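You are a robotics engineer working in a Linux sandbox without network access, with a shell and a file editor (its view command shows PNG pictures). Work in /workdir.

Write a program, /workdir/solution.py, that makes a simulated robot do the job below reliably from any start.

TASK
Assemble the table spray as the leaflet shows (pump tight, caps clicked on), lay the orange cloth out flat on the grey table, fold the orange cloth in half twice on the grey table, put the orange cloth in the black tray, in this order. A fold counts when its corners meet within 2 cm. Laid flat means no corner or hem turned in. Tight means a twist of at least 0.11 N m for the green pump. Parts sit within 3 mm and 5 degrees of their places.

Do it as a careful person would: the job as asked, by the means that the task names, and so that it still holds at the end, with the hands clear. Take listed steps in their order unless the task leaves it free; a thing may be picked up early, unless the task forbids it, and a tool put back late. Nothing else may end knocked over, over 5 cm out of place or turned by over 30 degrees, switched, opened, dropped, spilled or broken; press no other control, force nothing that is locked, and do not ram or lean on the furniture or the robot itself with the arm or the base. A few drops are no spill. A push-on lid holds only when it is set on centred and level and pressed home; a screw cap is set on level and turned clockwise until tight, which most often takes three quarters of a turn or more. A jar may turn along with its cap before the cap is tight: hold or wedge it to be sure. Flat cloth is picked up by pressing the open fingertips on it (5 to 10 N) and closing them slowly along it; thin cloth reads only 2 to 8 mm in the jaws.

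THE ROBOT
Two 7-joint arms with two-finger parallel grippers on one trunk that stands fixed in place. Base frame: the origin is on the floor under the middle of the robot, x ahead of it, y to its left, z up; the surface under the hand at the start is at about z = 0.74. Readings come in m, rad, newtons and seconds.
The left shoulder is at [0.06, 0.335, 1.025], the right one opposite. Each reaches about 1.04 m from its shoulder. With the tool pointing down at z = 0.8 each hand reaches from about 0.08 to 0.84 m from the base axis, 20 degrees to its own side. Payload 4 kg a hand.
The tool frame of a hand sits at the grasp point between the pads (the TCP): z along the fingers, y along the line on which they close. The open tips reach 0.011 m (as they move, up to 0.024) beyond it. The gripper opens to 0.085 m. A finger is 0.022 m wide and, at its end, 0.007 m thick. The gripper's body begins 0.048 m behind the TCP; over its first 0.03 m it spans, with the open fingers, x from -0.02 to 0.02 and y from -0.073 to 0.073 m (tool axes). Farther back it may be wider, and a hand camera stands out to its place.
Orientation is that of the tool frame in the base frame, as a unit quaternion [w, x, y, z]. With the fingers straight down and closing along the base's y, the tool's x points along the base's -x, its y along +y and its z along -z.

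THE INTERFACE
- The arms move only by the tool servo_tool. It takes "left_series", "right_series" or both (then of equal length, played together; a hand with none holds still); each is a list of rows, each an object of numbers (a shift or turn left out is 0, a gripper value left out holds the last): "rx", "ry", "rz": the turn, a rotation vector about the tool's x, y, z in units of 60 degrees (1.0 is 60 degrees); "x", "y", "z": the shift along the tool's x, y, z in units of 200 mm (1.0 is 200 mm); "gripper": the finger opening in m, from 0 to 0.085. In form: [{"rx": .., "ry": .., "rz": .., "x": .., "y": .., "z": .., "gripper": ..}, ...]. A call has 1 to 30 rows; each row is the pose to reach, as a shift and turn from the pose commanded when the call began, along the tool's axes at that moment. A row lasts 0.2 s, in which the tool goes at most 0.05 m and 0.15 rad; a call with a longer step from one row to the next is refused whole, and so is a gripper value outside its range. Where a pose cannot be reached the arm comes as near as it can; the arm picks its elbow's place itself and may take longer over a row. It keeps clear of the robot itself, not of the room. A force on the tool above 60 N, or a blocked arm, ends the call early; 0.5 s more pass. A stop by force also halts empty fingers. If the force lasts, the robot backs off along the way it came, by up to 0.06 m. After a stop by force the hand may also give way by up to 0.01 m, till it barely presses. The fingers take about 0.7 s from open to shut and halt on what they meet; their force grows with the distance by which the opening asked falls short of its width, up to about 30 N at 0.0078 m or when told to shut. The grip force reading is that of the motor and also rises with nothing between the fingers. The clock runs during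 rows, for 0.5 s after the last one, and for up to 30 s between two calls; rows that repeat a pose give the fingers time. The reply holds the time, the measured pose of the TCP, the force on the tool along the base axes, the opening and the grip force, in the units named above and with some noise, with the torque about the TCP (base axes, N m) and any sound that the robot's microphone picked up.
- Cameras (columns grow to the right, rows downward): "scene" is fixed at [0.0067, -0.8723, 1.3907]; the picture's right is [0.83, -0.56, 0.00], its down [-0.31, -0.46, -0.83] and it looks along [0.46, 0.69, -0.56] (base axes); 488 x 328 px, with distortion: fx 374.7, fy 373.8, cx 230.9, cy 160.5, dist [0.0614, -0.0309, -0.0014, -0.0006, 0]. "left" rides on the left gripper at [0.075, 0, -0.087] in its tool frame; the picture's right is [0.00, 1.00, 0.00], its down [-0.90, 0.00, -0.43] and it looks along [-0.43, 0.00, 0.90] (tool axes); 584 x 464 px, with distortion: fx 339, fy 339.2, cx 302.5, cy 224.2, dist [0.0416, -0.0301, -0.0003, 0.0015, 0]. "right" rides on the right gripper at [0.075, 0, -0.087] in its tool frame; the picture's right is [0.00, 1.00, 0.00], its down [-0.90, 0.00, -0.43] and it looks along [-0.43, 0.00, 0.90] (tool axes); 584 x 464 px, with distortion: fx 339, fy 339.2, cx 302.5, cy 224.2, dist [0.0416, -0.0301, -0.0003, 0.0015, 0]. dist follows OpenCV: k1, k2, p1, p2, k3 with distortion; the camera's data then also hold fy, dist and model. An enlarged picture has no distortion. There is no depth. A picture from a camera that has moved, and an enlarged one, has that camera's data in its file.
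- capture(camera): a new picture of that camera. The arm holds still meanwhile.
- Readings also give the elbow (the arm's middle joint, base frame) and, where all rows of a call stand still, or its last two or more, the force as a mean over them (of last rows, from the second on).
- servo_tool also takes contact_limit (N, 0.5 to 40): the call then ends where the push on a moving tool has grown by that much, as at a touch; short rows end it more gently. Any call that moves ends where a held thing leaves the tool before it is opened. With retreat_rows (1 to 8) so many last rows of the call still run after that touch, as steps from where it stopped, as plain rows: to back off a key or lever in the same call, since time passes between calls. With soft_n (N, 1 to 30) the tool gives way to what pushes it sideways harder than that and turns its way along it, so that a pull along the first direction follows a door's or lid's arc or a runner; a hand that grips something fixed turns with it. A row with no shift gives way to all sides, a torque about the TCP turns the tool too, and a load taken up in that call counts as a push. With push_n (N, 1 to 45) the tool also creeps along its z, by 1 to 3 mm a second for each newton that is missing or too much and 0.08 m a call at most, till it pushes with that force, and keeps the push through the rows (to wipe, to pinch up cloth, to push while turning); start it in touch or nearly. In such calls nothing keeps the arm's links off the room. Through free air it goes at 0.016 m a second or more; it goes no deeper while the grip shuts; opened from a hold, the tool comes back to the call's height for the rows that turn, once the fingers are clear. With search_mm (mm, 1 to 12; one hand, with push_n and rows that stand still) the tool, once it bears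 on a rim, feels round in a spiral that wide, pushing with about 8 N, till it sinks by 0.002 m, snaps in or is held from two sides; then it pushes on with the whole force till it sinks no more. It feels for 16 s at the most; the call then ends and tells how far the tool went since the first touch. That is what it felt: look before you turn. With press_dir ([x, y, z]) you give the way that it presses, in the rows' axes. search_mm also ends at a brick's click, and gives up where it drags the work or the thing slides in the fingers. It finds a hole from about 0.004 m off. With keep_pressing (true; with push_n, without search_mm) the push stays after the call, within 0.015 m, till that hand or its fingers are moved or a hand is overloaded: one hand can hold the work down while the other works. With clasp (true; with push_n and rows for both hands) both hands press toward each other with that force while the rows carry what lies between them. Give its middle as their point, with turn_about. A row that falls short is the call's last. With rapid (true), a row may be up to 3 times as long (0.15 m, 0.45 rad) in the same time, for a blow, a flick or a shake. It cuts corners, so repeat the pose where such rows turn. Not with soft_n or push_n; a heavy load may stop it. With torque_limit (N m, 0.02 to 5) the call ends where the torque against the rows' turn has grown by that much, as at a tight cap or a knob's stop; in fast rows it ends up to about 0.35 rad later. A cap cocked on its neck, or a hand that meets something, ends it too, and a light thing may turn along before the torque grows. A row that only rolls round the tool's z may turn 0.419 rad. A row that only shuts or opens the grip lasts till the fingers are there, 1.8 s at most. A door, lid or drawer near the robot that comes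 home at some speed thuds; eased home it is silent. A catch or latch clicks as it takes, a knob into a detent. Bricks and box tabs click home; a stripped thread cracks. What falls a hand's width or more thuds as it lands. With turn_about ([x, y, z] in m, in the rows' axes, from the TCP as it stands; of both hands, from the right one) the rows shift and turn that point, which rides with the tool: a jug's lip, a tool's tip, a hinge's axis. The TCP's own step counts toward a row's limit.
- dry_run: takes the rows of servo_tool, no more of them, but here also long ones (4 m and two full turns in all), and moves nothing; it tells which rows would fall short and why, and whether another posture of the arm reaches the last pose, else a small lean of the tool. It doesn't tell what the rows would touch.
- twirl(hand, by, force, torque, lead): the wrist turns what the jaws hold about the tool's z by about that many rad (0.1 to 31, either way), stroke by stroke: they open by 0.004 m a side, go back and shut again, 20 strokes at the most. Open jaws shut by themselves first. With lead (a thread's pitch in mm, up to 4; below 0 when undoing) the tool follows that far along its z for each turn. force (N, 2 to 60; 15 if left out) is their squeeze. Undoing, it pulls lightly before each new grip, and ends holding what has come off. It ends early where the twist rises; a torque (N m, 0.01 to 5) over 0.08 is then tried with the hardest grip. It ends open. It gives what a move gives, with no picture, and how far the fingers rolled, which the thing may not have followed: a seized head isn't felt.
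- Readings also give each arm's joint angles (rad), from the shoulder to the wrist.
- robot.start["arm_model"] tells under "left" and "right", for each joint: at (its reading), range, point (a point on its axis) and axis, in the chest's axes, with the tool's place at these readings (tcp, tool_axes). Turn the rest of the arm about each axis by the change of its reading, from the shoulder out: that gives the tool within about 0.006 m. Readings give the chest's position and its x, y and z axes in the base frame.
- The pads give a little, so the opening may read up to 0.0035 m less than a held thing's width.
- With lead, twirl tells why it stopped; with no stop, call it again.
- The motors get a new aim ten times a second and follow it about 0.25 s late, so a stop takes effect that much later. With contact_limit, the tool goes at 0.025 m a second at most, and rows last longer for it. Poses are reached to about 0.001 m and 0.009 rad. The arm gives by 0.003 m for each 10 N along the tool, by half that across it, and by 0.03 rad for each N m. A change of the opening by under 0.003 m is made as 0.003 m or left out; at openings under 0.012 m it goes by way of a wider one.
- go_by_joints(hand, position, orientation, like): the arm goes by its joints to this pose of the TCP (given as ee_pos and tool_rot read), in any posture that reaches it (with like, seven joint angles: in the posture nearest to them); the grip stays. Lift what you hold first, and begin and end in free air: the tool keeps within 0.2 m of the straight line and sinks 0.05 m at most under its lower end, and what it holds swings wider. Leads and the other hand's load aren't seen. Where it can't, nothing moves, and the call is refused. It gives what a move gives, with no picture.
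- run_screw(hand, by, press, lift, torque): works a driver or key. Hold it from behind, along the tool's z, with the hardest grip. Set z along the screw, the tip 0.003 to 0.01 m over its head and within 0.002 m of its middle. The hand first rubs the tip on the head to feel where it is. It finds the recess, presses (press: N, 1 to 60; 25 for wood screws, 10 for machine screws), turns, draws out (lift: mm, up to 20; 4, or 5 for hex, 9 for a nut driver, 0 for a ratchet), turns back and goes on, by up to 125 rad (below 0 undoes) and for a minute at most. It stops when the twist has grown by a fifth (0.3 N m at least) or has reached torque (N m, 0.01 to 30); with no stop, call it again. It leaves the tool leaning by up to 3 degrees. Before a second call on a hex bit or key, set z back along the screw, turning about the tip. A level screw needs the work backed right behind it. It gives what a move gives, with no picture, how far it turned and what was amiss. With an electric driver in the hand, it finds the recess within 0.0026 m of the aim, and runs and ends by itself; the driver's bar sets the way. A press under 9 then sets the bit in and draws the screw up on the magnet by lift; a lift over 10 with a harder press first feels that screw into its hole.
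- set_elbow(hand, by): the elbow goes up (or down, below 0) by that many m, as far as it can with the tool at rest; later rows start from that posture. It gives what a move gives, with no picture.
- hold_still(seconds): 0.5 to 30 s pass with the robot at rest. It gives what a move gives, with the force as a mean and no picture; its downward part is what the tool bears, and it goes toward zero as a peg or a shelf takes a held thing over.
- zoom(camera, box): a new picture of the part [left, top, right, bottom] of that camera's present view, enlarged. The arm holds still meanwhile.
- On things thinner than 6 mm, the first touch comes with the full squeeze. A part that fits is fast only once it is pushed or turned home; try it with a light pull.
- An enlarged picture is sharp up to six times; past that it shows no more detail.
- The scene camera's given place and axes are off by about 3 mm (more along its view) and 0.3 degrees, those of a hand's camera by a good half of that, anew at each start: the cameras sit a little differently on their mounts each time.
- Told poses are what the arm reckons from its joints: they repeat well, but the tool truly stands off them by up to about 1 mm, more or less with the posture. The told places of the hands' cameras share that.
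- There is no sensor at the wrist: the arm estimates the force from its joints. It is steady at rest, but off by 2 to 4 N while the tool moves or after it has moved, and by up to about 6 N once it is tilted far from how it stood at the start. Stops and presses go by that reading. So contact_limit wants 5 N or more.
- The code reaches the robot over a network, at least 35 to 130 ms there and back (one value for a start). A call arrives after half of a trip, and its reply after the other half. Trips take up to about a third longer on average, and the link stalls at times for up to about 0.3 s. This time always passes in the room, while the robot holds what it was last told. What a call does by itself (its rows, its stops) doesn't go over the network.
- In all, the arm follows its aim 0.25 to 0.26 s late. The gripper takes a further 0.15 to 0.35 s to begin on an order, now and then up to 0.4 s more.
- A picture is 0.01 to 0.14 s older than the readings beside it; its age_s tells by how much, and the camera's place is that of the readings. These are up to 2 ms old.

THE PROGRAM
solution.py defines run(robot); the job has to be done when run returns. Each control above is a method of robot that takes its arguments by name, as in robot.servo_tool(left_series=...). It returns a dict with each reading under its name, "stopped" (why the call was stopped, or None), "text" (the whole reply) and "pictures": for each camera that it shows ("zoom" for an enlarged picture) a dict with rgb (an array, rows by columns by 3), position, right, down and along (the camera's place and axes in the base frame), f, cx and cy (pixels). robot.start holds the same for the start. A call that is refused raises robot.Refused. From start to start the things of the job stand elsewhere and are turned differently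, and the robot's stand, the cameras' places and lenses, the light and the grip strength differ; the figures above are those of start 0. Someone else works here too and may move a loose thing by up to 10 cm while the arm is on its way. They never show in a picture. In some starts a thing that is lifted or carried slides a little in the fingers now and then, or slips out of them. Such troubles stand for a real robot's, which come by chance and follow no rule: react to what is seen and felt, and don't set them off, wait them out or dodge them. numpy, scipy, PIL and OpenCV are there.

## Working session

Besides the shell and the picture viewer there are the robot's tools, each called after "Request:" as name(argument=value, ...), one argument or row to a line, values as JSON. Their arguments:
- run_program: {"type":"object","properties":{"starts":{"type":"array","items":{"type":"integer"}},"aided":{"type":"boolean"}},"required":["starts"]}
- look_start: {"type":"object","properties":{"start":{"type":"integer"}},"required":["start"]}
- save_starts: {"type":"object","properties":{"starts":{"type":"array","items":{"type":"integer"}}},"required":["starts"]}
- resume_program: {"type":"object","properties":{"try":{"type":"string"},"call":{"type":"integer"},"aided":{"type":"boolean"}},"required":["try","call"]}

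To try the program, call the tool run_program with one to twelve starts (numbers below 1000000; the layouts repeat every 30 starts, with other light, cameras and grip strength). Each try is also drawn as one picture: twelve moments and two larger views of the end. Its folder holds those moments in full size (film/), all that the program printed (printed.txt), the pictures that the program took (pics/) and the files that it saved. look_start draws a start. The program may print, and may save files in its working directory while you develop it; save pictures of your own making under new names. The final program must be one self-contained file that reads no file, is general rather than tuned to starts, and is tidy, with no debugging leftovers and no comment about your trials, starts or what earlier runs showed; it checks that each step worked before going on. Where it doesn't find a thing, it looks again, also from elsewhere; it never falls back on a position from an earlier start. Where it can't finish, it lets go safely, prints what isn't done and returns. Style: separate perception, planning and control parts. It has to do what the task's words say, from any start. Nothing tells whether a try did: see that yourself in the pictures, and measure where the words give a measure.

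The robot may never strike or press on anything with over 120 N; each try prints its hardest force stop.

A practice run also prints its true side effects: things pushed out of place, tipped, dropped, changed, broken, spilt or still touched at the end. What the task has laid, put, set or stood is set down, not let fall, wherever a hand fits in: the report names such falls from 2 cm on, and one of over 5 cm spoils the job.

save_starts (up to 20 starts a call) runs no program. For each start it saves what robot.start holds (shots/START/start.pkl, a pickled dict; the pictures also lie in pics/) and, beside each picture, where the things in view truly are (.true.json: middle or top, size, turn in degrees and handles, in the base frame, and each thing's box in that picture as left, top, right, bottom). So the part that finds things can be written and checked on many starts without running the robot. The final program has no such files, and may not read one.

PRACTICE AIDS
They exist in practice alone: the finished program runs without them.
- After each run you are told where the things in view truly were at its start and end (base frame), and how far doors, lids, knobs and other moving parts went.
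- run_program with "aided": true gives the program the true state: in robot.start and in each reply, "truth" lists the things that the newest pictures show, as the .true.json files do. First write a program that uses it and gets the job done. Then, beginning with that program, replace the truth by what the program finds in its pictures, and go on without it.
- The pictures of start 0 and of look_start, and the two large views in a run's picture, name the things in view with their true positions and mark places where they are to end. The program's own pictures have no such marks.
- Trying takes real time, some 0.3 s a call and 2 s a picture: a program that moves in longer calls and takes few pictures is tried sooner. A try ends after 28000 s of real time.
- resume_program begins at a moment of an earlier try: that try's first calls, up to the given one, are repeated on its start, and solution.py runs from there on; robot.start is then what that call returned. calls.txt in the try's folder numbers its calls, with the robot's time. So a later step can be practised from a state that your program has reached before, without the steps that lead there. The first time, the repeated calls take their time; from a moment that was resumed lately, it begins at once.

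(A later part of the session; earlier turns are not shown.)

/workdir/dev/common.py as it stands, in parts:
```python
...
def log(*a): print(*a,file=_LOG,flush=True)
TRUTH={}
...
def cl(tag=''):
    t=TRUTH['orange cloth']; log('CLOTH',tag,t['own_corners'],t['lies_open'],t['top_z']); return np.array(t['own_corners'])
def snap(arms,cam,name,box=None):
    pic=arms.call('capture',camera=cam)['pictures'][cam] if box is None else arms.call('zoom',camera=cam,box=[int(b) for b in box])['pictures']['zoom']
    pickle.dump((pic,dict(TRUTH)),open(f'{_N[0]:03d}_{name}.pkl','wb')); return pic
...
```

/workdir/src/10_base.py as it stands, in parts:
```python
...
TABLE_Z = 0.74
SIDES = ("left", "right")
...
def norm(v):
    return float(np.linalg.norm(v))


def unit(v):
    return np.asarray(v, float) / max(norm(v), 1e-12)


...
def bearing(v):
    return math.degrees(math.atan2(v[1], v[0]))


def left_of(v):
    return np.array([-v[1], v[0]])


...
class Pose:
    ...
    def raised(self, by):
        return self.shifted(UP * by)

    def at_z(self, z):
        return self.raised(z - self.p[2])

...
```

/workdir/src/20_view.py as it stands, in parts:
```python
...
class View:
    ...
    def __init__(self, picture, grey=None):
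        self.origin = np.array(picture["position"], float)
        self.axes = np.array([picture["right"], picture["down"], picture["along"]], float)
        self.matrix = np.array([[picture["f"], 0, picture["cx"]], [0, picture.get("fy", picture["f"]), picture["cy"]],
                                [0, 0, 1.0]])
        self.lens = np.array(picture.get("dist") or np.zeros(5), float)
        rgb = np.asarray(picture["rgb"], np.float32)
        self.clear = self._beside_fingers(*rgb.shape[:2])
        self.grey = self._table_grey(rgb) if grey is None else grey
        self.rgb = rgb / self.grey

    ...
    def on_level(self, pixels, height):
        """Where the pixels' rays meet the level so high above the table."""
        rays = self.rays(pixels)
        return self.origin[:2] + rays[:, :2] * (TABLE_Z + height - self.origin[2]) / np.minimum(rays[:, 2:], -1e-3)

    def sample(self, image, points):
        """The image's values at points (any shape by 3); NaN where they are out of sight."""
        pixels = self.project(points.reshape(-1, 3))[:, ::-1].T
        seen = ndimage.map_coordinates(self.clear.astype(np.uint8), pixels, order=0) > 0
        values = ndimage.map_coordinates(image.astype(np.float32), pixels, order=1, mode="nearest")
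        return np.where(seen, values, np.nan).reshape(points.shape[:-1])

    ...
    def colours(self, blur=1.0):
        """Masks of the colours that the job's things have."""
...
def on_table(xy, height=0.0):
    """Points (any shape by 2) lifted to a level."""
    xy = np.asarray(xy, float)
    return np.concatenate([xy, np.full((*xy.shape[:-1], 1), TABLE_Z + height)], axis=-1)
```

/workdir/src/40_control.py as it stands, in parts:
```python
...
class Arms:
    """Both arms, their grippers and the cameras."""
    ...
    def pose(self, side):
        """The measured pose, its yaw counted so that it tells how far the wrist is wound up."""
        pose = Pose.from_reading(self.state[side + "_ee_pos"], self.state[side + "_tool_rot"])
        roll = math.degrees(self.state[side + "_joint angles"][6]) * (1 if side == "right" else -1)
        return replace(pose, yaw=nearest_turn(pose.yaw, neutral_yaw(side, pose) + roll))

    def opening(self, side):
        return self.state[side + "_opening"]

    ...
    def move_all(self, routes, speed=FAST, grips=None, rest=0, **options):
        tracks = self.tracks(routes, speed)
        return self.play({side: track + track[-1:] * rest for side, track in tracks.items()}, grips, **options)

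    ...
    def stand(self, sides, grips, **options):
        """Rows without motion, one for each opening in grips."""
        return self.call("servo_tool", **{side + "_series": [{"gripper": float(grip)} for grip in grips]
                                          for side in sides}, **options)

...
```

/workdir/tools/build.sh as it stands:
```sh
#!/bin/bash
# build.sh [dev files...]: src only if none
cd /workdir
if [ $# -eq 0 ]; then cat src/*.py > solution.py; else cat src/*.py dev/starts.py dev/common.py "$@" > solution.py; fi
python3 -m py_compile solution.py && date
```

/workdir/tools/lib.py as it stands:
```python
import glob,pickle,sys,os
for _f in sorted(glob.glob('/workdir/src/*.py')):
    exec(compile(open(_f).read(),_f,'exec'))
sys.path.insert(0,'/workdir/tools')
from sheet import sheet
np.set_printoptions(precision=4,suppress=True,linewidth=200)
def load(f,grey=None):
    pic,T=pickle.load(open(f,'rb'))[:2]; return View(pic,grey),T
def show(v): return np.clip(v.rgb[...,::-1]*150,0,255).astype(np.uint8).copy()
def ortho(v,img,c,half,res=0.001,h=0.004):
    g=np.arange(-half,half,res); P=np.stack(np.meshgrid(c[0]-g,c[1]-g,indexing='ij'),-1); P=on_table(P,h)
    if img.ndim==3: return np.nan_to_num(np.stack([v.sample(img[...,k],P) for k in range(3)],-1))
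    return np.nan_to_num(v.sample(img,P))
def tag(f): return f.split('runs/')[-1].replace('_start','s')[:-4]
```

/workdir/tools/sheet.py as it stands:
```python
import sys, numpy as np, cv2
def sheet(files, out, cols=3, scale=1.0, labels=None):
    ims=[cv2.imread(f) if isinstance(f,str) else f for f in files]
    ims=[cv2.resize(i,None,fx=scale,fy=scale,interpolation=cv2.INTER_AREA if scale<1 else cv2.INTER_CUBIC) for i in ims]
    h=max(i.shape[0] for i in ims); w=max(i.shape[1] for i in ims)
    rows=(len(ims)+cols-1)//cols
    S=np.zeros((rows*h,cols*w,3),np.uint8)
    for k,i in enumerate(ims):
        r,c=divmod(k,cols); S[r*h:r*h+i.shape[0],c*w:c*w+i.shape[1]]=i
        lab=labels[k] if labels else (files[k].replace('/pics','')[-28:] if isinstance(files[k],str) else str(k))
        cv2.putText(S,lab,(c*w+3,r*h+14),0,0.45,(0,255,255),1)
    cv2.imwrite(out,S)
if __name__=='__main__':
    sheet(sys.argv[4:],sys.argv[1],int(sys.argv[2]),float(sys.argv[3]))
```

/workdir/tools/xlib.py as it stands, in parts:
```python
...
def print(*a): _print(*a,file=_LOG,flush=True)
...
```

View /workdir/v/a.png

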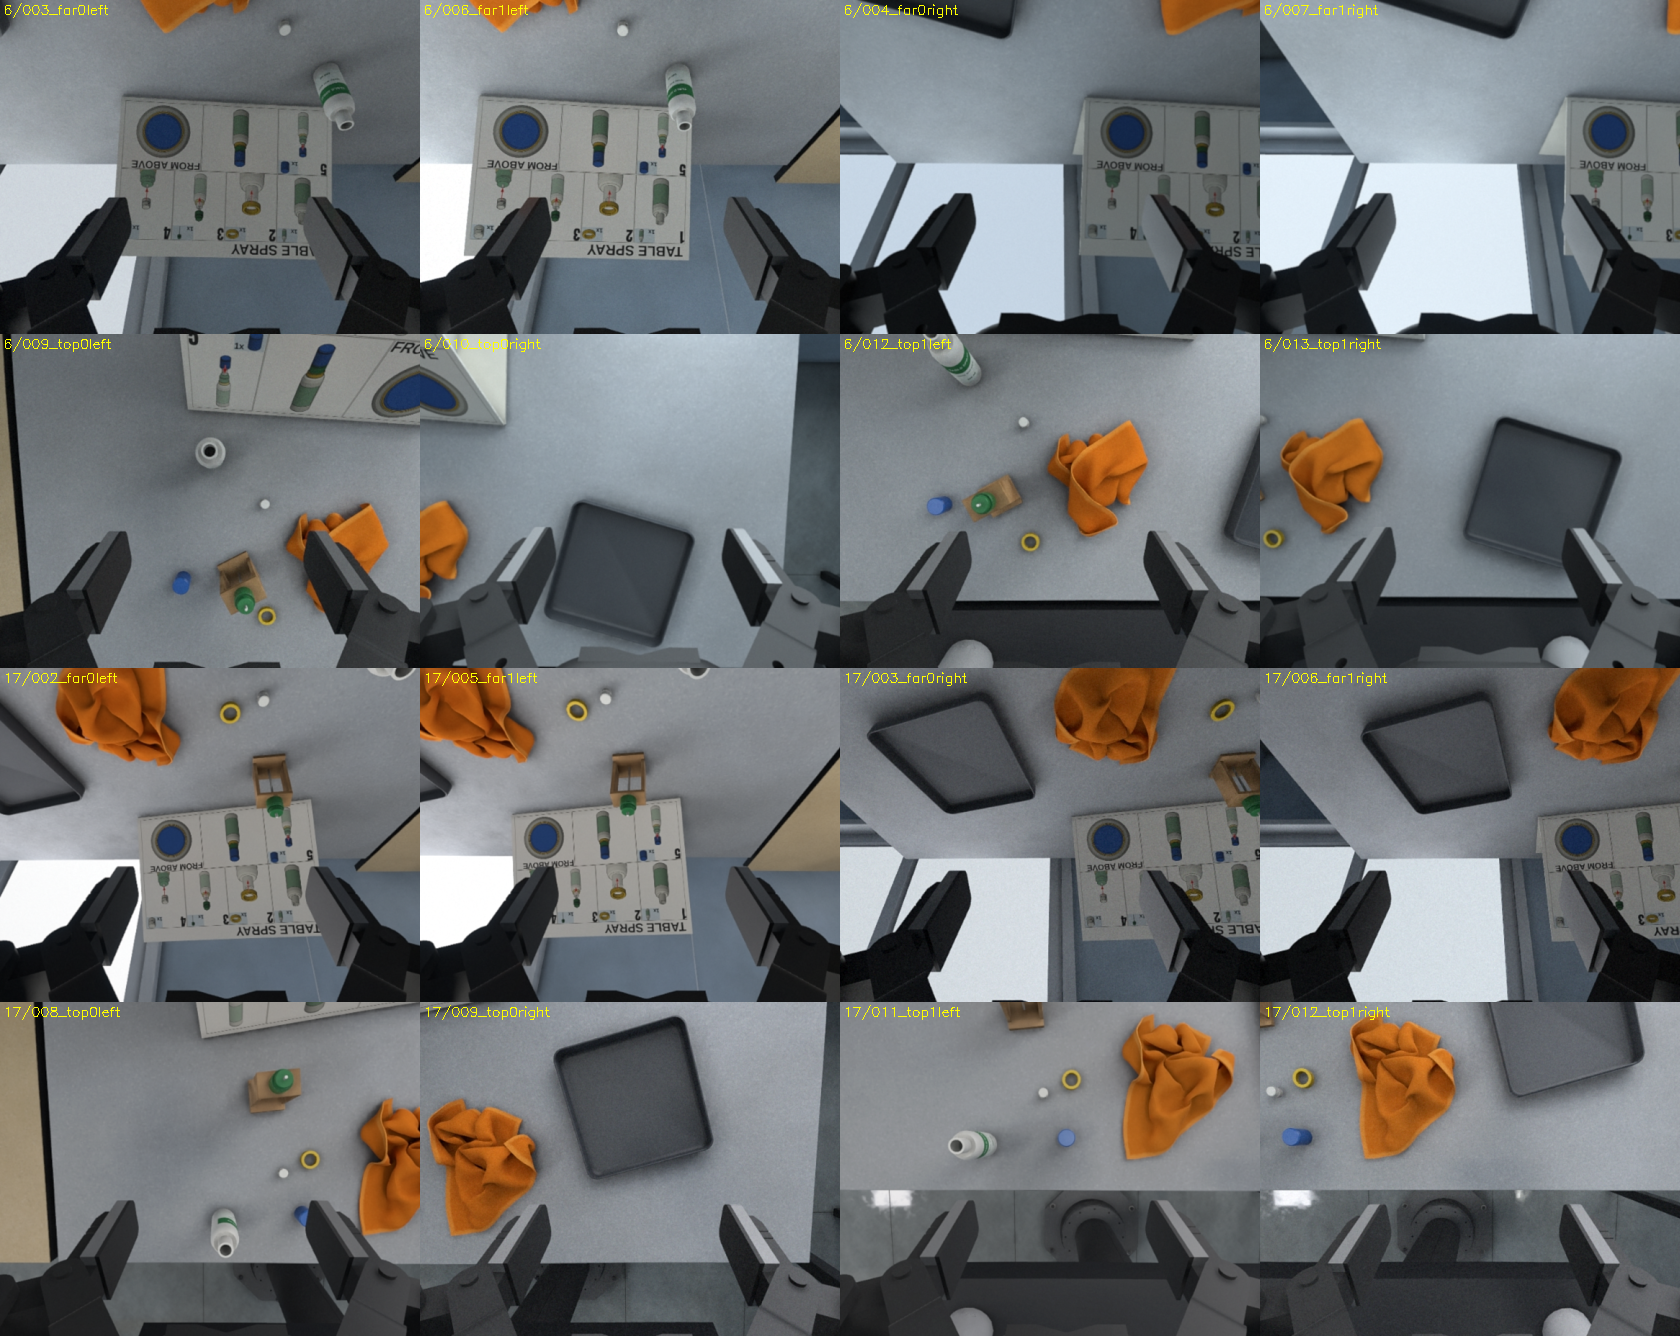

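```bash
cd /workdir && sed -i 's/self.lens = np.array(picture.get("dist") or np.zeros(5), float)/self.lens = np.zeros(5) if picture.get("dist") is None else np.array(picture["dist"], float)/' src/20_view.py && echo "if os.path.exists('/workdir/v/a.png'): os.remove('/workdir/v/a.png')" >> tools/lib.py && python3 tools/t1.py; python3 - <<'E'
import glob,pickle,numpy as np
n=0
for f in sorted(glob.glob('/workdir/runs/00[4-7]*/*.pkl')):
    p=pickle.load(open(f,'rb'))[0]
    if p.get('dist') is None:
        print(f[14:],p['rgb'].shape,p['f'],p['cx'],p['cy'],np.round(p['along'],3),[k for k in p]); n+=1
        if n>2: break
E
```

```text
yellow neck ring 20 G [0.78 1.03 1.18] R/G [1.01 1.17 1.21] B/G [0.39 0.48 0.54]
green pump 16 G [0.57 0.7  0.88] R/G [0.39 0.49 0.61] B/G [0.56 0.64 0.72]
spray button 17 G [1.03 1.44 1.56] R/G [0.99 1.02 1.03] B/G [0.95 0.96 0.99]
orange cloth 17 G [0.29 0.46 0.57] R/G [2.08 2.22 2.63] B/G [0.1  0.18 0.26]
white mister bottle 20 G [1.04 1.17 1.39] R/G [1.   1.02 1.03] B/G [0.94 0.96 0.98]
pump stand 16 G [0.6  0.67 0.76] R/G [0.86 1.16 1.22] B/G [0.64 0.69 0.73]
by button 18 G [0.64 0.93 1.  ] R/G [0.97 0.99 1.01] B/G [0.99 1.   1.04]
blue cover 17 G [0.58 0.71 0.92] R/G [0.5  0.67 0.82] B/G [1.41 1.63 1.8 ]
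007_start2/006_off30a.pkl (462, 584, 3) 1403.6 294.3 50.4 [-0.423 -0.065 -0.904] ['position', 'right', 'down', 'along', 'f', 'cx', 'cy', 'age_s', 'rgb']
007_start2/009_off30b.pkl (462, 584, 3) 1403.6 294.3 50.4 [-0.428 -0.074 -0.901] ['position', 'right', 'down', 'along', 'f', 'cx', 'cy', 'age_s', 'rgb']
007_start2/013_off30c.pkl (462, 584, 3) 1416.4 294.3 352.5 [-0.42  -0.071 -0.905] ['position', 'right', 'down', 'along', 'f', 'cx', 'cy', 'age_s', 'rgb']
```

View /workdir/v/a.png

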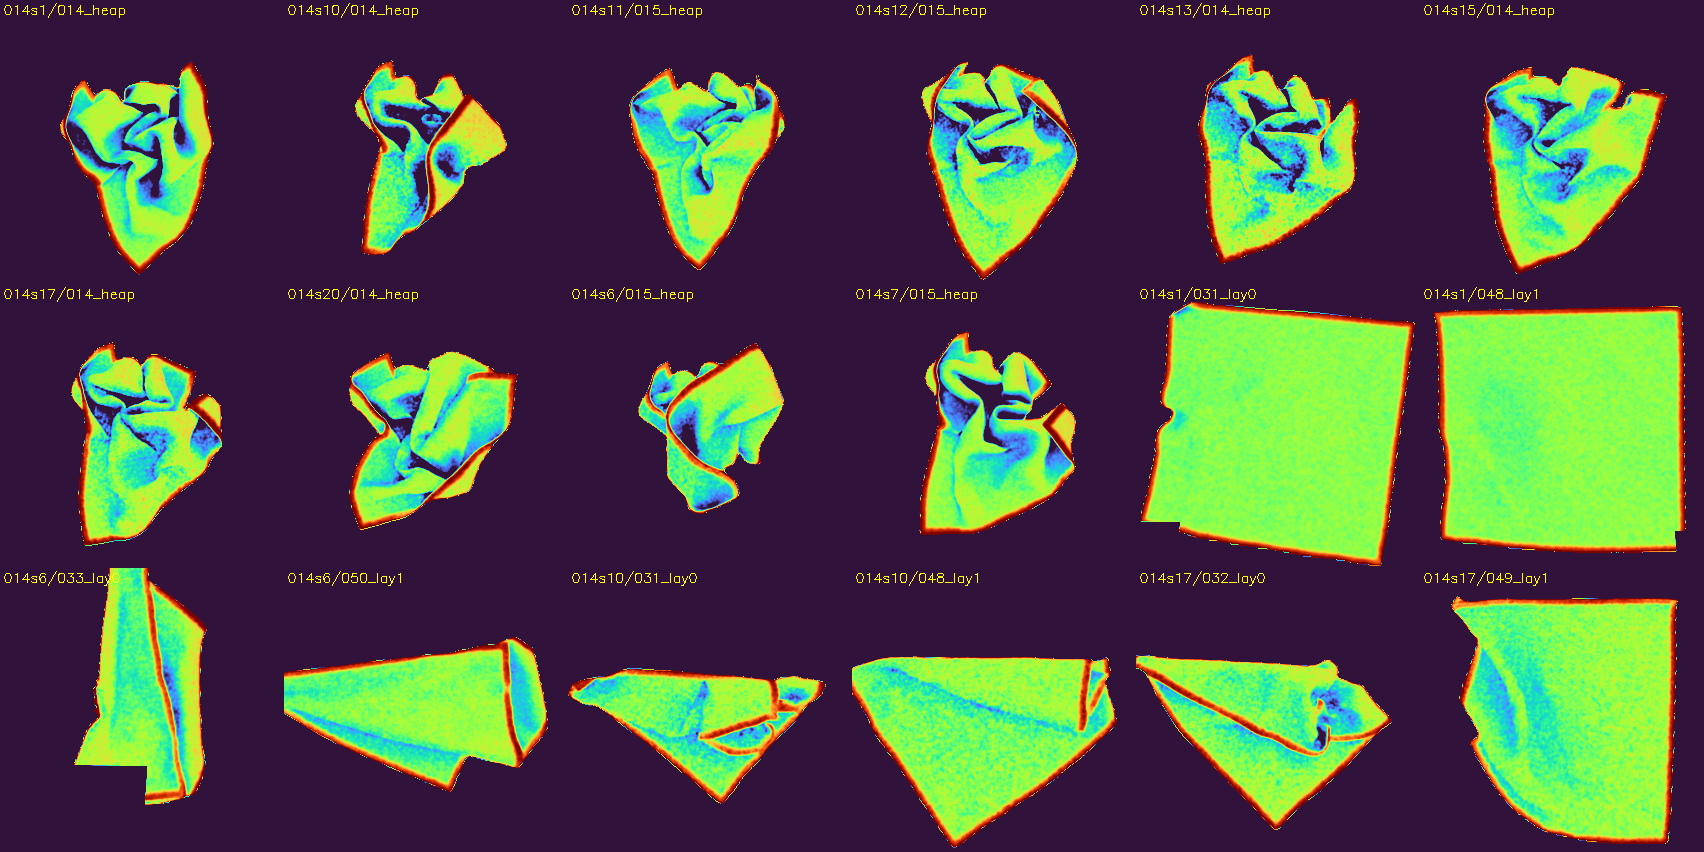

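```bash
cd /workdir && cat > src/22_cloth.py <<'E'

# ======================================================================================
# Perception: the cloth
# ======================================================================================

CLOTH_SIDE = 0.295
STEP = 0.002                                      # between the points of an outline


@dataclass(frozen=True)
class Cloth:
    """The cloth from above: its outline (anticlockwise), where that is hem, and hems that lie inside it."""
    outline: np.ndarray
    hem: np.ndarray
    seams: np.ndarray
    whole: bool

    @property
    def area(self):
        return cv2.contourArea(self.outline.astype(np.float32))

    @property
    def centre(self):
        return (self.outline.min(axis=0) + self.outline.max(axis=0)) / 2

    def point(self, index):
        return self.outline[index % len(self.outline)]

    def stretch(self, index, start, end):
        """Indices of the outline from start to end (m) onward from index."""
        return (index + np.arange(round(start / STEP), round(end / STEP) + 1)) % len(self.outline)

    def depth(self, xy):
        """How far a point lies inside the outline."""
        return cv2.pointPolygonTest(self.outline.astype(np.float32), (float(xy[0]), float(xy[1])), True)

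    def bends(self, span=0.02):
        """The outline's turn at each point, in degrees; convex is positive."""
        shift = round(span / STEP)
        before, after = self.outline - np.roll(self.outline, shift, 0), np.roll(self.outline, -shift, 0) - self.outline
        return np.degrees(np.arctan2(before[:, 0] * after[:, 1] - before[:, 1] * after[:, 0], (before * after).sum(1)))

    def true_corners(self):
        """Indices of the roughly square tips that have a hem on both sides."""
        bends = self.bends()
        tips = np.flatnonzero((bends == ndimage.maximum_filter1d(bends, 21, mode="wrap")) & (bends > 50) & (bends < 128))
        return [int(tip) for tip in tips if self.hem[self.stretch(tip, -0.022, 0.022)].mean() > 0.62]

    def quadrangle(self):
        """The four corners where the sides' lines meet, and how far the outline stays short of each."""
        box = cv2.boxPoints(cv2.minAreaRect(self.outline.astype(np.float32) * 1000)) / 1000
        tips = sorted(int(np.argmin(np.linalg.norm(self.outline - corner, axis=1))) for corner in box)
        corners = []
        for tip in tips:
            (p, a), (q, b) = (line_through(self.outline[self.stretch(tip, *part)])
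                              for part in ((-0.07, -0.02), (0.02, 0.07)))
            across = a @ left_of(b)
            corners.append(p + a * ((q - p) @ left_of(b)) / across if abs(across) > 0.3 else self.point(tip))
        return np.array(corners), np.array([max(0.0, -self.depth(corner)) for corner in corners])


def line_through(points):
    middle = points.mean(axis=0)
    return middle, np.linalg.svd(points - middle, full_matrices=False)[2][0]


def side_lengths(corners):
    return np.linalg.norm(corners - np.roll(corners, -1, axis=0), axis=1)


def resampled(loop):
    """A closed line as points STEP apart, anticlockwise."""
    if cv2.contourArea(loop.astype(np.float32), oriented=True) < 0:
        loop = loop[::-1]
    loop = ndimage.gaussian_filter1d(np.asarray(loop, float), 1.2, axis=0, mode="wrap")
    loop = np.vstack([loop, loop[:1]])
    run = np.r_[0, np.cumsum(np.linalg.norm(np.diff(loop, axis=0), axis=1))]
    marks = np.arange(0, run[-1] - STEP / 2, STEP)
    return np.c_[np.interp(marks, run, loop[:, 0]), np.interp(marks, run, loop[:, 1])]


def find_cloth(view, height=0.004):
    """The largest orange patch, or None. The hem is yellower than the rest."""
    patches, _ = cv2.findContours(view.colours()["orange"].astype(np.uint8), cv2.RETR_EXTERNAL, cv2.CHAIN_APPROX_NONE)
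    if not patches:
        return None
    patch = max(patches, key=cv2.contourArea)
    outline = view.on_level(patch[:, 0], height)
    if len(patch) < 40 or not 0.003 < cv2.contourArea(outline.astype(np.float32)) < 0.3:
        return None
    outline = resampled(outline)
    inside = cv2.drawContours(np.zeros(view.clear.shape, np.uint8), [patch], -1, 1, -1)
    hidden = cv2.dilate(np.pad(~view.clear, 1, constant_values=True).astype(np.uint8), np.ones((5, 5)))[1:-1, 1:-1]

    pixel = (view.origin[2] - TABLE_Z) / view.matrix[0, 0]
    smooth = cv2.GaussianBlur(view.rgb, (0, 0), 0.0008 / pixel)
    tint = smooth[..., 1] / np.maximum(smooth[..., 0], 0.02)
    tint /= np.median(tint[inside > 0])
    along = np.roll(outline, -3, 0) - np.roll(outline, 3, 0)
    inward = np.c_[-along[:, 1], along[:, 0]] / np.maximum(np.linalg.norm(along, axis=1, keepdims=True), 1e-9)
    band = np.mean([view.sample(tint, on_table(outline + inward * depth, height)) for depth in (0.003, 0.0045)], axis=0)
    hem = ndimage.uniform_filter1d(np.nan_to_num(band), 3, mode="wrap") > 1.11
    rows, columns = np.nonzero((tint > 1.14) & (cv2.distanceTransform(inside, cv2.DIST_L2, 3) * pixel > 0.013))
    seams = view.on_level(np.c_[columns, rows], height) if len(rows) else np.zeros((0, 2))
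    return Cloth(outline, hem, np.unique(np.round(seams / STEP), axis=0) * STEP, not (hidden & inside).any())
E
cat > tools/t2.py <<'E'
exec(open('/workdir/tools/lib.py').read())
for f in sorted(glob.glob('runs/01[234]*/*lay?.pkl')+glob.glob('runs/01[34]*/*fold?.pkl'),key=lambda f:(f[-8:-5],f[-5] if 'fold' in f else '',f)):
    v,T=load(f); c=find_cloth(v); t=T['orange cloth']; C=np.array(t['own_corners'])[:,:2]
    if 'lay' in f and t['lies_open']<0.9: continue
    K,g=c.quadrangle(); e=[min(np.linalg.norm(C-k,axis=1)) for k in K]; mm=lambda a:np.round(np.array(a)*1000).astype(int)
    print(tag(f),'' if c.whole else 'CUT',mm(side_lengths(K)),'gap',mm(g),'A',round(c.area*1e4),'hem',round(c.hem.mean(),2),'seam',len(c.seams),'| err',max(mm(e)),'true',min(mm(side_lengths(C))) if 'lay' in f else '',t['lies_open'])
E
python3 tools/t2.py
```

```text
012s16/020_lay0  [282 288 290 288] gap [10  0  3  5] A 828 hem 0.96 seam 0 | err 12 true 278 0.99
012s16/037_lay1  [290 291 289 289] gap [2 6 2 4] A 835 hem 1.0 seam 0 | err 6 true 289 1.0
012s22/019_lay0 CUT [290 291 292 292] gap [3 3 2 7] A 849 hem 0.99 seam 0 | err 5 true 284 0.99
012s22/037_lay1 CUT [291 293 296 294] gap [1 3 6 3] A 857 hem 1.0 seam 0 | err 7 true 291 1.0
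012s24/019_lay0 CUT [293 295 295 297] gap [7 7 3 5] A 868 hem 0.97 seam 0 | err 11 true 285 1.0
012s24/036_lay1 CUT [295 299 292 295] gap [0 6 3 2] A 872 hem 0.99 seam 0 | err 7 true 291 1.0
012s3/019_lay0 CUT [290 300 295 295] gap [11  1  4  5] A 861 hem 0.97 seam 0 | err 18 true 278 0.98
012s3/036_lay1  [294 296 296 294] gap [1 4 4 4] A 867 hem 1.0 seam 0 | err 5 true 288 0.99
012s5/019_lay0 CUT [289 290 282 289] gap [5 1 2 2] A 837 hem 1.0 seam 0 | err 8 true 290 1.0
012s9/037_lay1 CUT [296 296 294 291] gap [0 2 4 3] A 865 hem 0.99 seam 0 | err 6 true 291 1.0
014s1/031_lay0 CUT [253 294 295 296] gap [16  0  3  1] A 823 hem 0.87 seam 0 | err 21 true 256 0.96
014s1/048_lay1 CUT [275 286 293 296] gap [2 4 2 3] A 843 hem 0.98 seam 0 | err 12 true 273 0.97
014s1/065_lay2 CUT [254 298 289 298] gap [0 8 1 3] A 807 hem 0.8 seam 0 | err 12 true 244 0.93
014s11/066_lay2 CUT [302 245 297 295] gap [2 0 2 2] A 849 hem 0.92 seam 0 | err 28 true 250 0.97
014s11/083_lay3 CUT [294 256 295 293] gap [4 2 1 5] A 838 hem 0.9 seam 0 | err 19 true 260 0.97
014s12/049_lay1 CUT [255 300 299 257] gap [0 1 2 1] A 814 hem 0.91 seam 0 | err 25 true 253 0.93
014s12/066_lay2 CUT [292 299 270 297] gap [1 2 0 2] A 878 hem 0.93 seam 0 | err 30 true 287 1.0
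014s13/031_lay0 CUT [252 295 292 294] gap [19  0  4  2] A 836 hem 0.92 seam 22 | err 43 true 263 0.99
014s13/048_lay1 CUT [290 283 292 294] gap [2 4 5 1] A 852 hem 0.95 seam 0 | err 16 true 287 1.0
014s13/065_lay2 CUT [293 283 288 295] gap [4 1 1 1] A 845 hem 0.97 seam 0 | err 7 true 290 0.99
014s15/032_lay0 CUT [284 294 293 292] gap [7 8 3 1] A 858 hem 0.93 seam 0 | err 14 true 280 1.0
014s15/049_lay1 CUT [294 279 291 295] gap [2 4 1 2] A 863 hem 0.95 seam 0 | err 20 true 291 1.0
014s17/066_lay2 CUT [285 270 296 292] gap [0 1 0 0] A 852 hem 0.88 seam 0 | err 24 true 286 1.0
014s17/083_lay3 CUT [286 283 296 297] gap [1 0 1 5] A 851 hem 0.95 seam 0 | err 9 true 290 0.98
014s20/031_lay0 CUT [292 295 284 292] gap [ 9  0 21  5] A 846 hem 0.94 seam 0 | err 43 true 257 0.99
014s20/048_lay1 CUT [257 294 292 294] gap [3 0 0 0] A 854 hem 0.96 seam 0 | err 35 true 292 1.0
014s7/069_lay2 CUT [282 274 293 289] gap [0 1 1 2] A 839 hem 0.88 seam 0 | err 19 true 287 0.99
013s5/014_fold1  [144 294 145 291] gap [1 1 2 1] A 425 hem 0.67 seam 0 | err 145 true  0.51
014s12/077_fold1  [160 307 151 299] gap [2 9 6 2] A 458 hem 0.68 seam 189 | err 147 true  0.52
014s13/076_fold1  [144 302 146 295] gap [0 5 1 5] A 437 hem 0.68 seam 0 | err 144 true  0.51
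014s15/060_fold1  [145 303 148 297] gap [0 5 3 0] A 440 hem 0.67 seam 0 | err 142 true  0.52
014s17/094_fold1  [141 303 150 296] gap [6 2 5 1] A 437 hem 0.66 seam 0 | err 139 true  0.5
014s20/059_fold1  [146 299 147 292] gap [3 3 2 1] A 430 hem 0.68 seam 0 | err 145 true  0.5
014s7/080_fold1  [145 295 147 295] gap [1 1 1 7] A 433 hem 0.67 seam 0 | err 144 true  0.51
013s5/026_fold2  [150 150 151 147] gap [1 1 2 3] A 225 hem 0.52 seam 0 | err 197 true  0.26
014s12/088_fold2  [148 159 155 152] gap [ 4  3 10  3] A 234 hem 0.52 seam 50 | err 194 true  0.27
014s13/087_fold2 CUT [145 303 148 295] gap [0 5 1 5] A 439 hem 0.68 seam 0 | err 142 true  0.51
014s15/071_fold2 CUT [148 309 151 302] gap [0 6 2 0] A 456 hem 0.67 seam 0 | err 142 true  0.52
014s17/105_fold2 CUT [144 159 152 152] gap [1 2 5 3] A 229 hem 0.44 seam 45 | err 194 true  0.26
014s20/070_fold2  [148 152 156 149] gap [7 0 4 1] A 231 hem 0.51 seam 0 | err 201 true  0.27
014s7/091_fold2  [145 221 167 295] gap [1 0 0 7] A 393 hem 0.54 seam 0 | err 144 true  0.51
```

```bash
cd /workdir && for r in 17 20 12; do echo "== $r"; awk '/CLOTH fold1/{f=1} /ERR2/{exit} f' runs/014_start$r/log.txt | grep -E "CLOTH|held" | cut -c1-130 | sed 's/0\.\([0-9]\)/.\1/g; s/, / /g'; done; awk '/CLOTH lay2/{f=1} /ERR1/{exit} f' runs/014_start12/log.txt | grep -E "CLOTH|held" | cut -c1-130| sed 's/0\.\([0-9]\)/.\1/g; s/, / /g'; awk '/CLOTH lay2/{f=1} /ERR1/{exit} f' runs/014_start13/log.txt | grep -E "CLOTH|held" | cut -c1-130| sed 's/0\.\([0-9]\)/.\1/g; s/, / /g'
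```

```text
== 17
CLOTH fold1 [[.411 -.136 .743] [.414 .163 .741] [.417 .168 .745] [.405 -.129 .752]] .5 .761
held [.0048]
CLOTH pinched [[.413 -.116 .743] [.412 .147 .741] [.414 .151 .745] [.406 -.109 .752]] .44 .775
CLOTH hang [[.407 -.098 .754] [.405 -.097 .753] [.393 -.084 .765] [.418 -.115 .758]] .09 .905
CLOTH down [[.405 -.072 .746] [.404 -.068 .744] [.392 -.043 .742] [.416 -.072 .756]] .24 .775
CLOTH fold2 [[.405 -.073 .746] [.404 -.069 .744] [.392 -.043 .742] [.415 -.073 .756]] .26 .773
== 20
CLOTH fold1 [[.361 -.166 .741] [.357 -.161 .754] [.36 .134 .747] [.361 .132 .742]] .5 .757
held [.0044 .008]
CLOTH pinched [[.354 -.141 .741] [.351 -.134 .753] [.357 .115 .747] [.358 .114 .742]] .44 .767
CLOTH hang [[.363 -.128 .751] [.356 -.15 .762] [.352 -.119 .758] [.354 -.13 .749]] .08 .903
CLOTH down [[.357 -.104 .744] [.356 -.1 .759] [.346 -.084 .741] [.351 -.103 .741]] .24 .772
CLOTH fold2 [[.357 -.104 .743] [.356 -.101 .758] [.346 -.084 .741] [.351 -.103 .741]] .27 .765
== 12
CLOTH fold1 [[.412 -.13 .743] [.396 .167 .741] [.42 .176 .744] [.405 -.122 .744]] .52 .753
held [.0064 .0081]
CLOTH pinched [[.414 -.111 .743] [.405 .154 .741] [.425 .159 .745] [.407 -.102 .744]] .46 .767
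CLOTH hang [[.415 -.1 .744] [.413 -.094 .742] [.42 -.082 .748] [.402 -.104 .763]] .07 .9
CLOTH down [[.417 -.075 .749] [.415 -.073 .746] [.423 -.057 .741] [.407 -.063 .749]] .25 .772
CLOTH fold2 [[.418 -.075 .749] [.415 -.073 .746] [.423 -.057 .741] [.407 -.063 .749]] .27 .762
CLOTH lay2 [[.667 -.113 .741] [.649 .18 .753] [.362 .164 .742] [.372 -.133 .741]] 1.0 .753
held [.0032 .0032]
CLOTH pinched [[.651 -.12 .741] [.643 .175 .754] [.381 .169 .742] [.383 -.129 .741]] .94 .758
CLOTH hang [[.408 -.124 .754] [.408 .166 .747] [.384 .176 .761] [.398 -.12 .747]] .09 .896
CLOTH down [[.413 -.13 .744] [.396 .167 .741] [.42 .176 .744] [.405 -.122 .744]] .51 .76
CLOTH fold1 [[.412 -.13 .743] [.396 .167 .741] [.42 .176 .744] [.405 -.122 .744]] .52 .753
CLOTH lay2 [[.572 .169 .748] [.565 -.125 .741] [.275 -.125 .746] [.281 .169 .747]] .99 .75
held [.0036 .0032]
CLOTH pinched [[.56 .168 .748] [.545 -.13 .741] [.296 -.128 .745] [.295 .165 .747]] .9 .765
CLOTH hang [[.31 .172 .751] [.313 -.124 .759] [.296 -.132 .761] [.296 .161 .75]] .08 .901
CLOTH down [[.32 .173 .741] [.332 -.125 .75] [.332 -.132 .754] [.317 .162 .749]] .49 .765
CLOTH fold1 [[.32 .173 .741] [.332 -.125 .749] [.332 -.132 .754] [.317 .162 .748]] .51 .754
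```

```bash
cd /workdir && cat > dev/pinch1.py <<'E'
def run(robot):
    arms=Arms(robot)
    for t in robot.start['truth']: TRUTH[t['name']]=t
    snap(arms,'scene','s0'); rng=np.random.default_rng(1)
    for k,(w,f,n) in enumerate([(w,f,n) for r in range(2) for w in (0.04,0.06,0.08) for f,n in ((6,4),(11,4),(8,12))]):
        C=cl()[:,:2]; o=np.argsort(C[:,0]); near=sorted(o[:2],key=lambda i:C[i,1]); far=sorted(o[2:],key=lambda i:C[i,1])
        E=(C[near]+C[far])/2+[rng.uniform(-0.01,0.01),0]; t=unit(E[1]-E[0]); a=bearing(t)
        Q={'right':tip(E[0]+t*0.016,0,a+180,w=w),'left':tip(E[1]-t*0.016,0,a,w=w)}
        if k==0: arms.move_all({s:[q.at_z(0.95)] for s,q in Q.items()})
        arms.move_all({s:[q.raised(0.03),q.raised(0.005)] for s,q in Q.items()},speed=0.012,grips={s:w for s in Q})
        arms.stand(SIDES,[w]*6,push_n=f); C=cl()[:,:2]
        arms.stand(SIDES,list(np.linspace(w,0,n+1)[1:])+[0],push_n=f); D=cl()[:,:2]-C
        log('PINCH',w,f,n,'asym',np.round((D[near,0]+D[far,0])*1000),'gather',np.round((D[near,0]-D[far,0])*1000),[arms.opening(s) for s in SIDES])
        arms.stand(SIDES,[0]*2+list(np.linspace(0,w+0.004,6)[1:]),push_n=5)
        arms.move_all({s:[arms.pose(s).raised(0.03)] for s in Q},speed=0.012)
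E
tools/build.sh dev/clothlib.py dev/pinch1.py
```

```text
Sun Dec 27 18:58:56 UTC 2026
```

Request:
resume_program(
  try="012_start5",
  call=19,
  aided=true,
)

```text
start 5: the program ran to its end; ended at 317 s after 92 calls; force stops 0; side effects: none; picture: runs/015_start5/film.png
truly, at the start (base frame, m): white mister bottle middle [0.331, 0.276, 0.803], turned -165.0 degrees; yellow neck ring middle [0.538, 0.285, 0.744], turned 64.0 degrees; green pump middle [0.487, 0.423, 0.809], turned -70.0 degrees; spray button middle [0.424, 0.252, 0.748], turned -69.0 degrees; blue cover middle [0.471, 0.302, 0.756], turned -109.0 degrees; orange cloth middle [0.363, 0.054, 0.757], its own corners [[0.456, 0.095, 0.748], [0.426, 0.005, 0.743], [0.413, -0.06, 0.743], [0.217, 0.091, 0.753]], 29% lying open; grey table top [0.53, 0.09, 0.74], turned -90.0 degrees; cloth tray top [0.442, -0.28, 0.744], turned -110.0 degrees; pump stand middle [0.487, 0.423, 0.786], turned -70.0 degrees
truly, at the end (base frame, m): white mister bottle middle [0.331, 0.276, 0.803], turned -165.0 degrees; yellow neck ring middle [0.538, 0.285, 0.744], turned 64.0 degrees; green pump middle [0.487, 0.423, 0.809], turned -70.0 degrees; spray button middle [0.424, 0.252, 0.748], turned -69.0 degrees; blue cover middle [0.471, 0.302, 0.756], turned -109.0 degrees; orange cloth middle [0.425, 0.041, 0.754], its own corners [[0.402, 0.199, 0.741], [0.371, -0.086, 0.747], [0.49, -0.093, 0.741], [0.418, 0.18, 0.741]], 28% lying open; grey table top [0.53, 0.09, 0.74], turned -90.0 degrees; cloth tray top [0.442, -0.28, 0.744], turned -110.0 degrees; black tray middle [0.442, -0.28, 0.755], turned -110.0 degrees; pump stand middle [0.487, 0.423, 0.786], turned -70.0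 degrees; leaflet middle [0.711, 0.129, 0.873], turned -96.0 degrees
```

```bash
cd /workdir && grep PINCH runs/015_start5/log.txt | sort -s -k2,4; grep CLOTH runs/015_start5/log.txt | tail -1; grep push_n runs/015_start5/log.txt | head -9 | cut -c1-200 | awk '{print $1,$2}' | tr '\n' ' '
```

```text
PINCH 0.04 11 4 asym [ 2. -3.] gather [26. 35.] [0.0032, 0.008]
PINCH 0.04 11 4 asym [8. 9.] gather [34. 23.] [0.0084, 0.008]
PINCH 0.04 6 4 asym [ 2. -2.] gather [34. 28.] [0.0028, 0.0032]
PINCH 0.04 6 4 asym [-8. -6.] gather [20. 18.] [0.0036, 0.0052]
PINCH 0.04 8 12 asym [18. 21.] gather [34. 15.] [0.0036, 0.0064]
PINCH 0.04 8 12 asym [ 1. -4.] gather [29. 24.] [0.0084, 0.0072]
PINCH 0.06 11 4 asym [2. 1.] gather [52. 51.] [0.0064, 0.0032]
PINCH 0.06 11 4 asym [5. 1.] gather [55. 53.] [0.008, 0.008]
PINCH 0.06 6 4 asym [-16.  -7.] gather [30. 51.] [0.004, 0.0088]
PINCH 0.06 6 4 asym [-4. -6.] gather [54. 36.] [0.0092, 0.0064]
PINCH 0.06 8 12 asym [-8. -8.] gather [20. 34.] [0.0044, 0.0064]
PINCH 0.06 8 12 asym [ 5. -9.] gather [49. 37.] [0.0092, 0.0084]
PINCH 0.08 11 4 asym [4. 6.] gather [76. 72.] [0.0076, 0.0052]
PINCH 0.08 11 4 asym [ -1. -12.] gather [77. 10.] [0.0076, 0.0088]
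PINCH 0.08 6 4 asym [-11.   2.] gather [63. 74.] [0.0052, 0.0068]
PINCH 0.08 6 4 asym [5. 4.] gather [77. 56.] [0.0076, 0.006]
PINCH 0.08 8 12 asym [2. 0.] gather [78. 70.] [0.0084, 0.0072]
PINCH 0.08 8 12 asym [3. 0.] gather [21.  0.] [0.0568, 0.0596]
CLOTH  [[0.403, 0.199, 0.742], [0.375, -0.081, 0.746], [0.489, -0.091, 0.741], [0.42, 0.182, 0.741]] 0.27 0.78
[4] 56.5 [5] 64.7 [6] 68.7 [9] 73.1 [10] 80.5 [11] 84.3 [14] 88.9 [15] 97.3 [16] 100.7 
```

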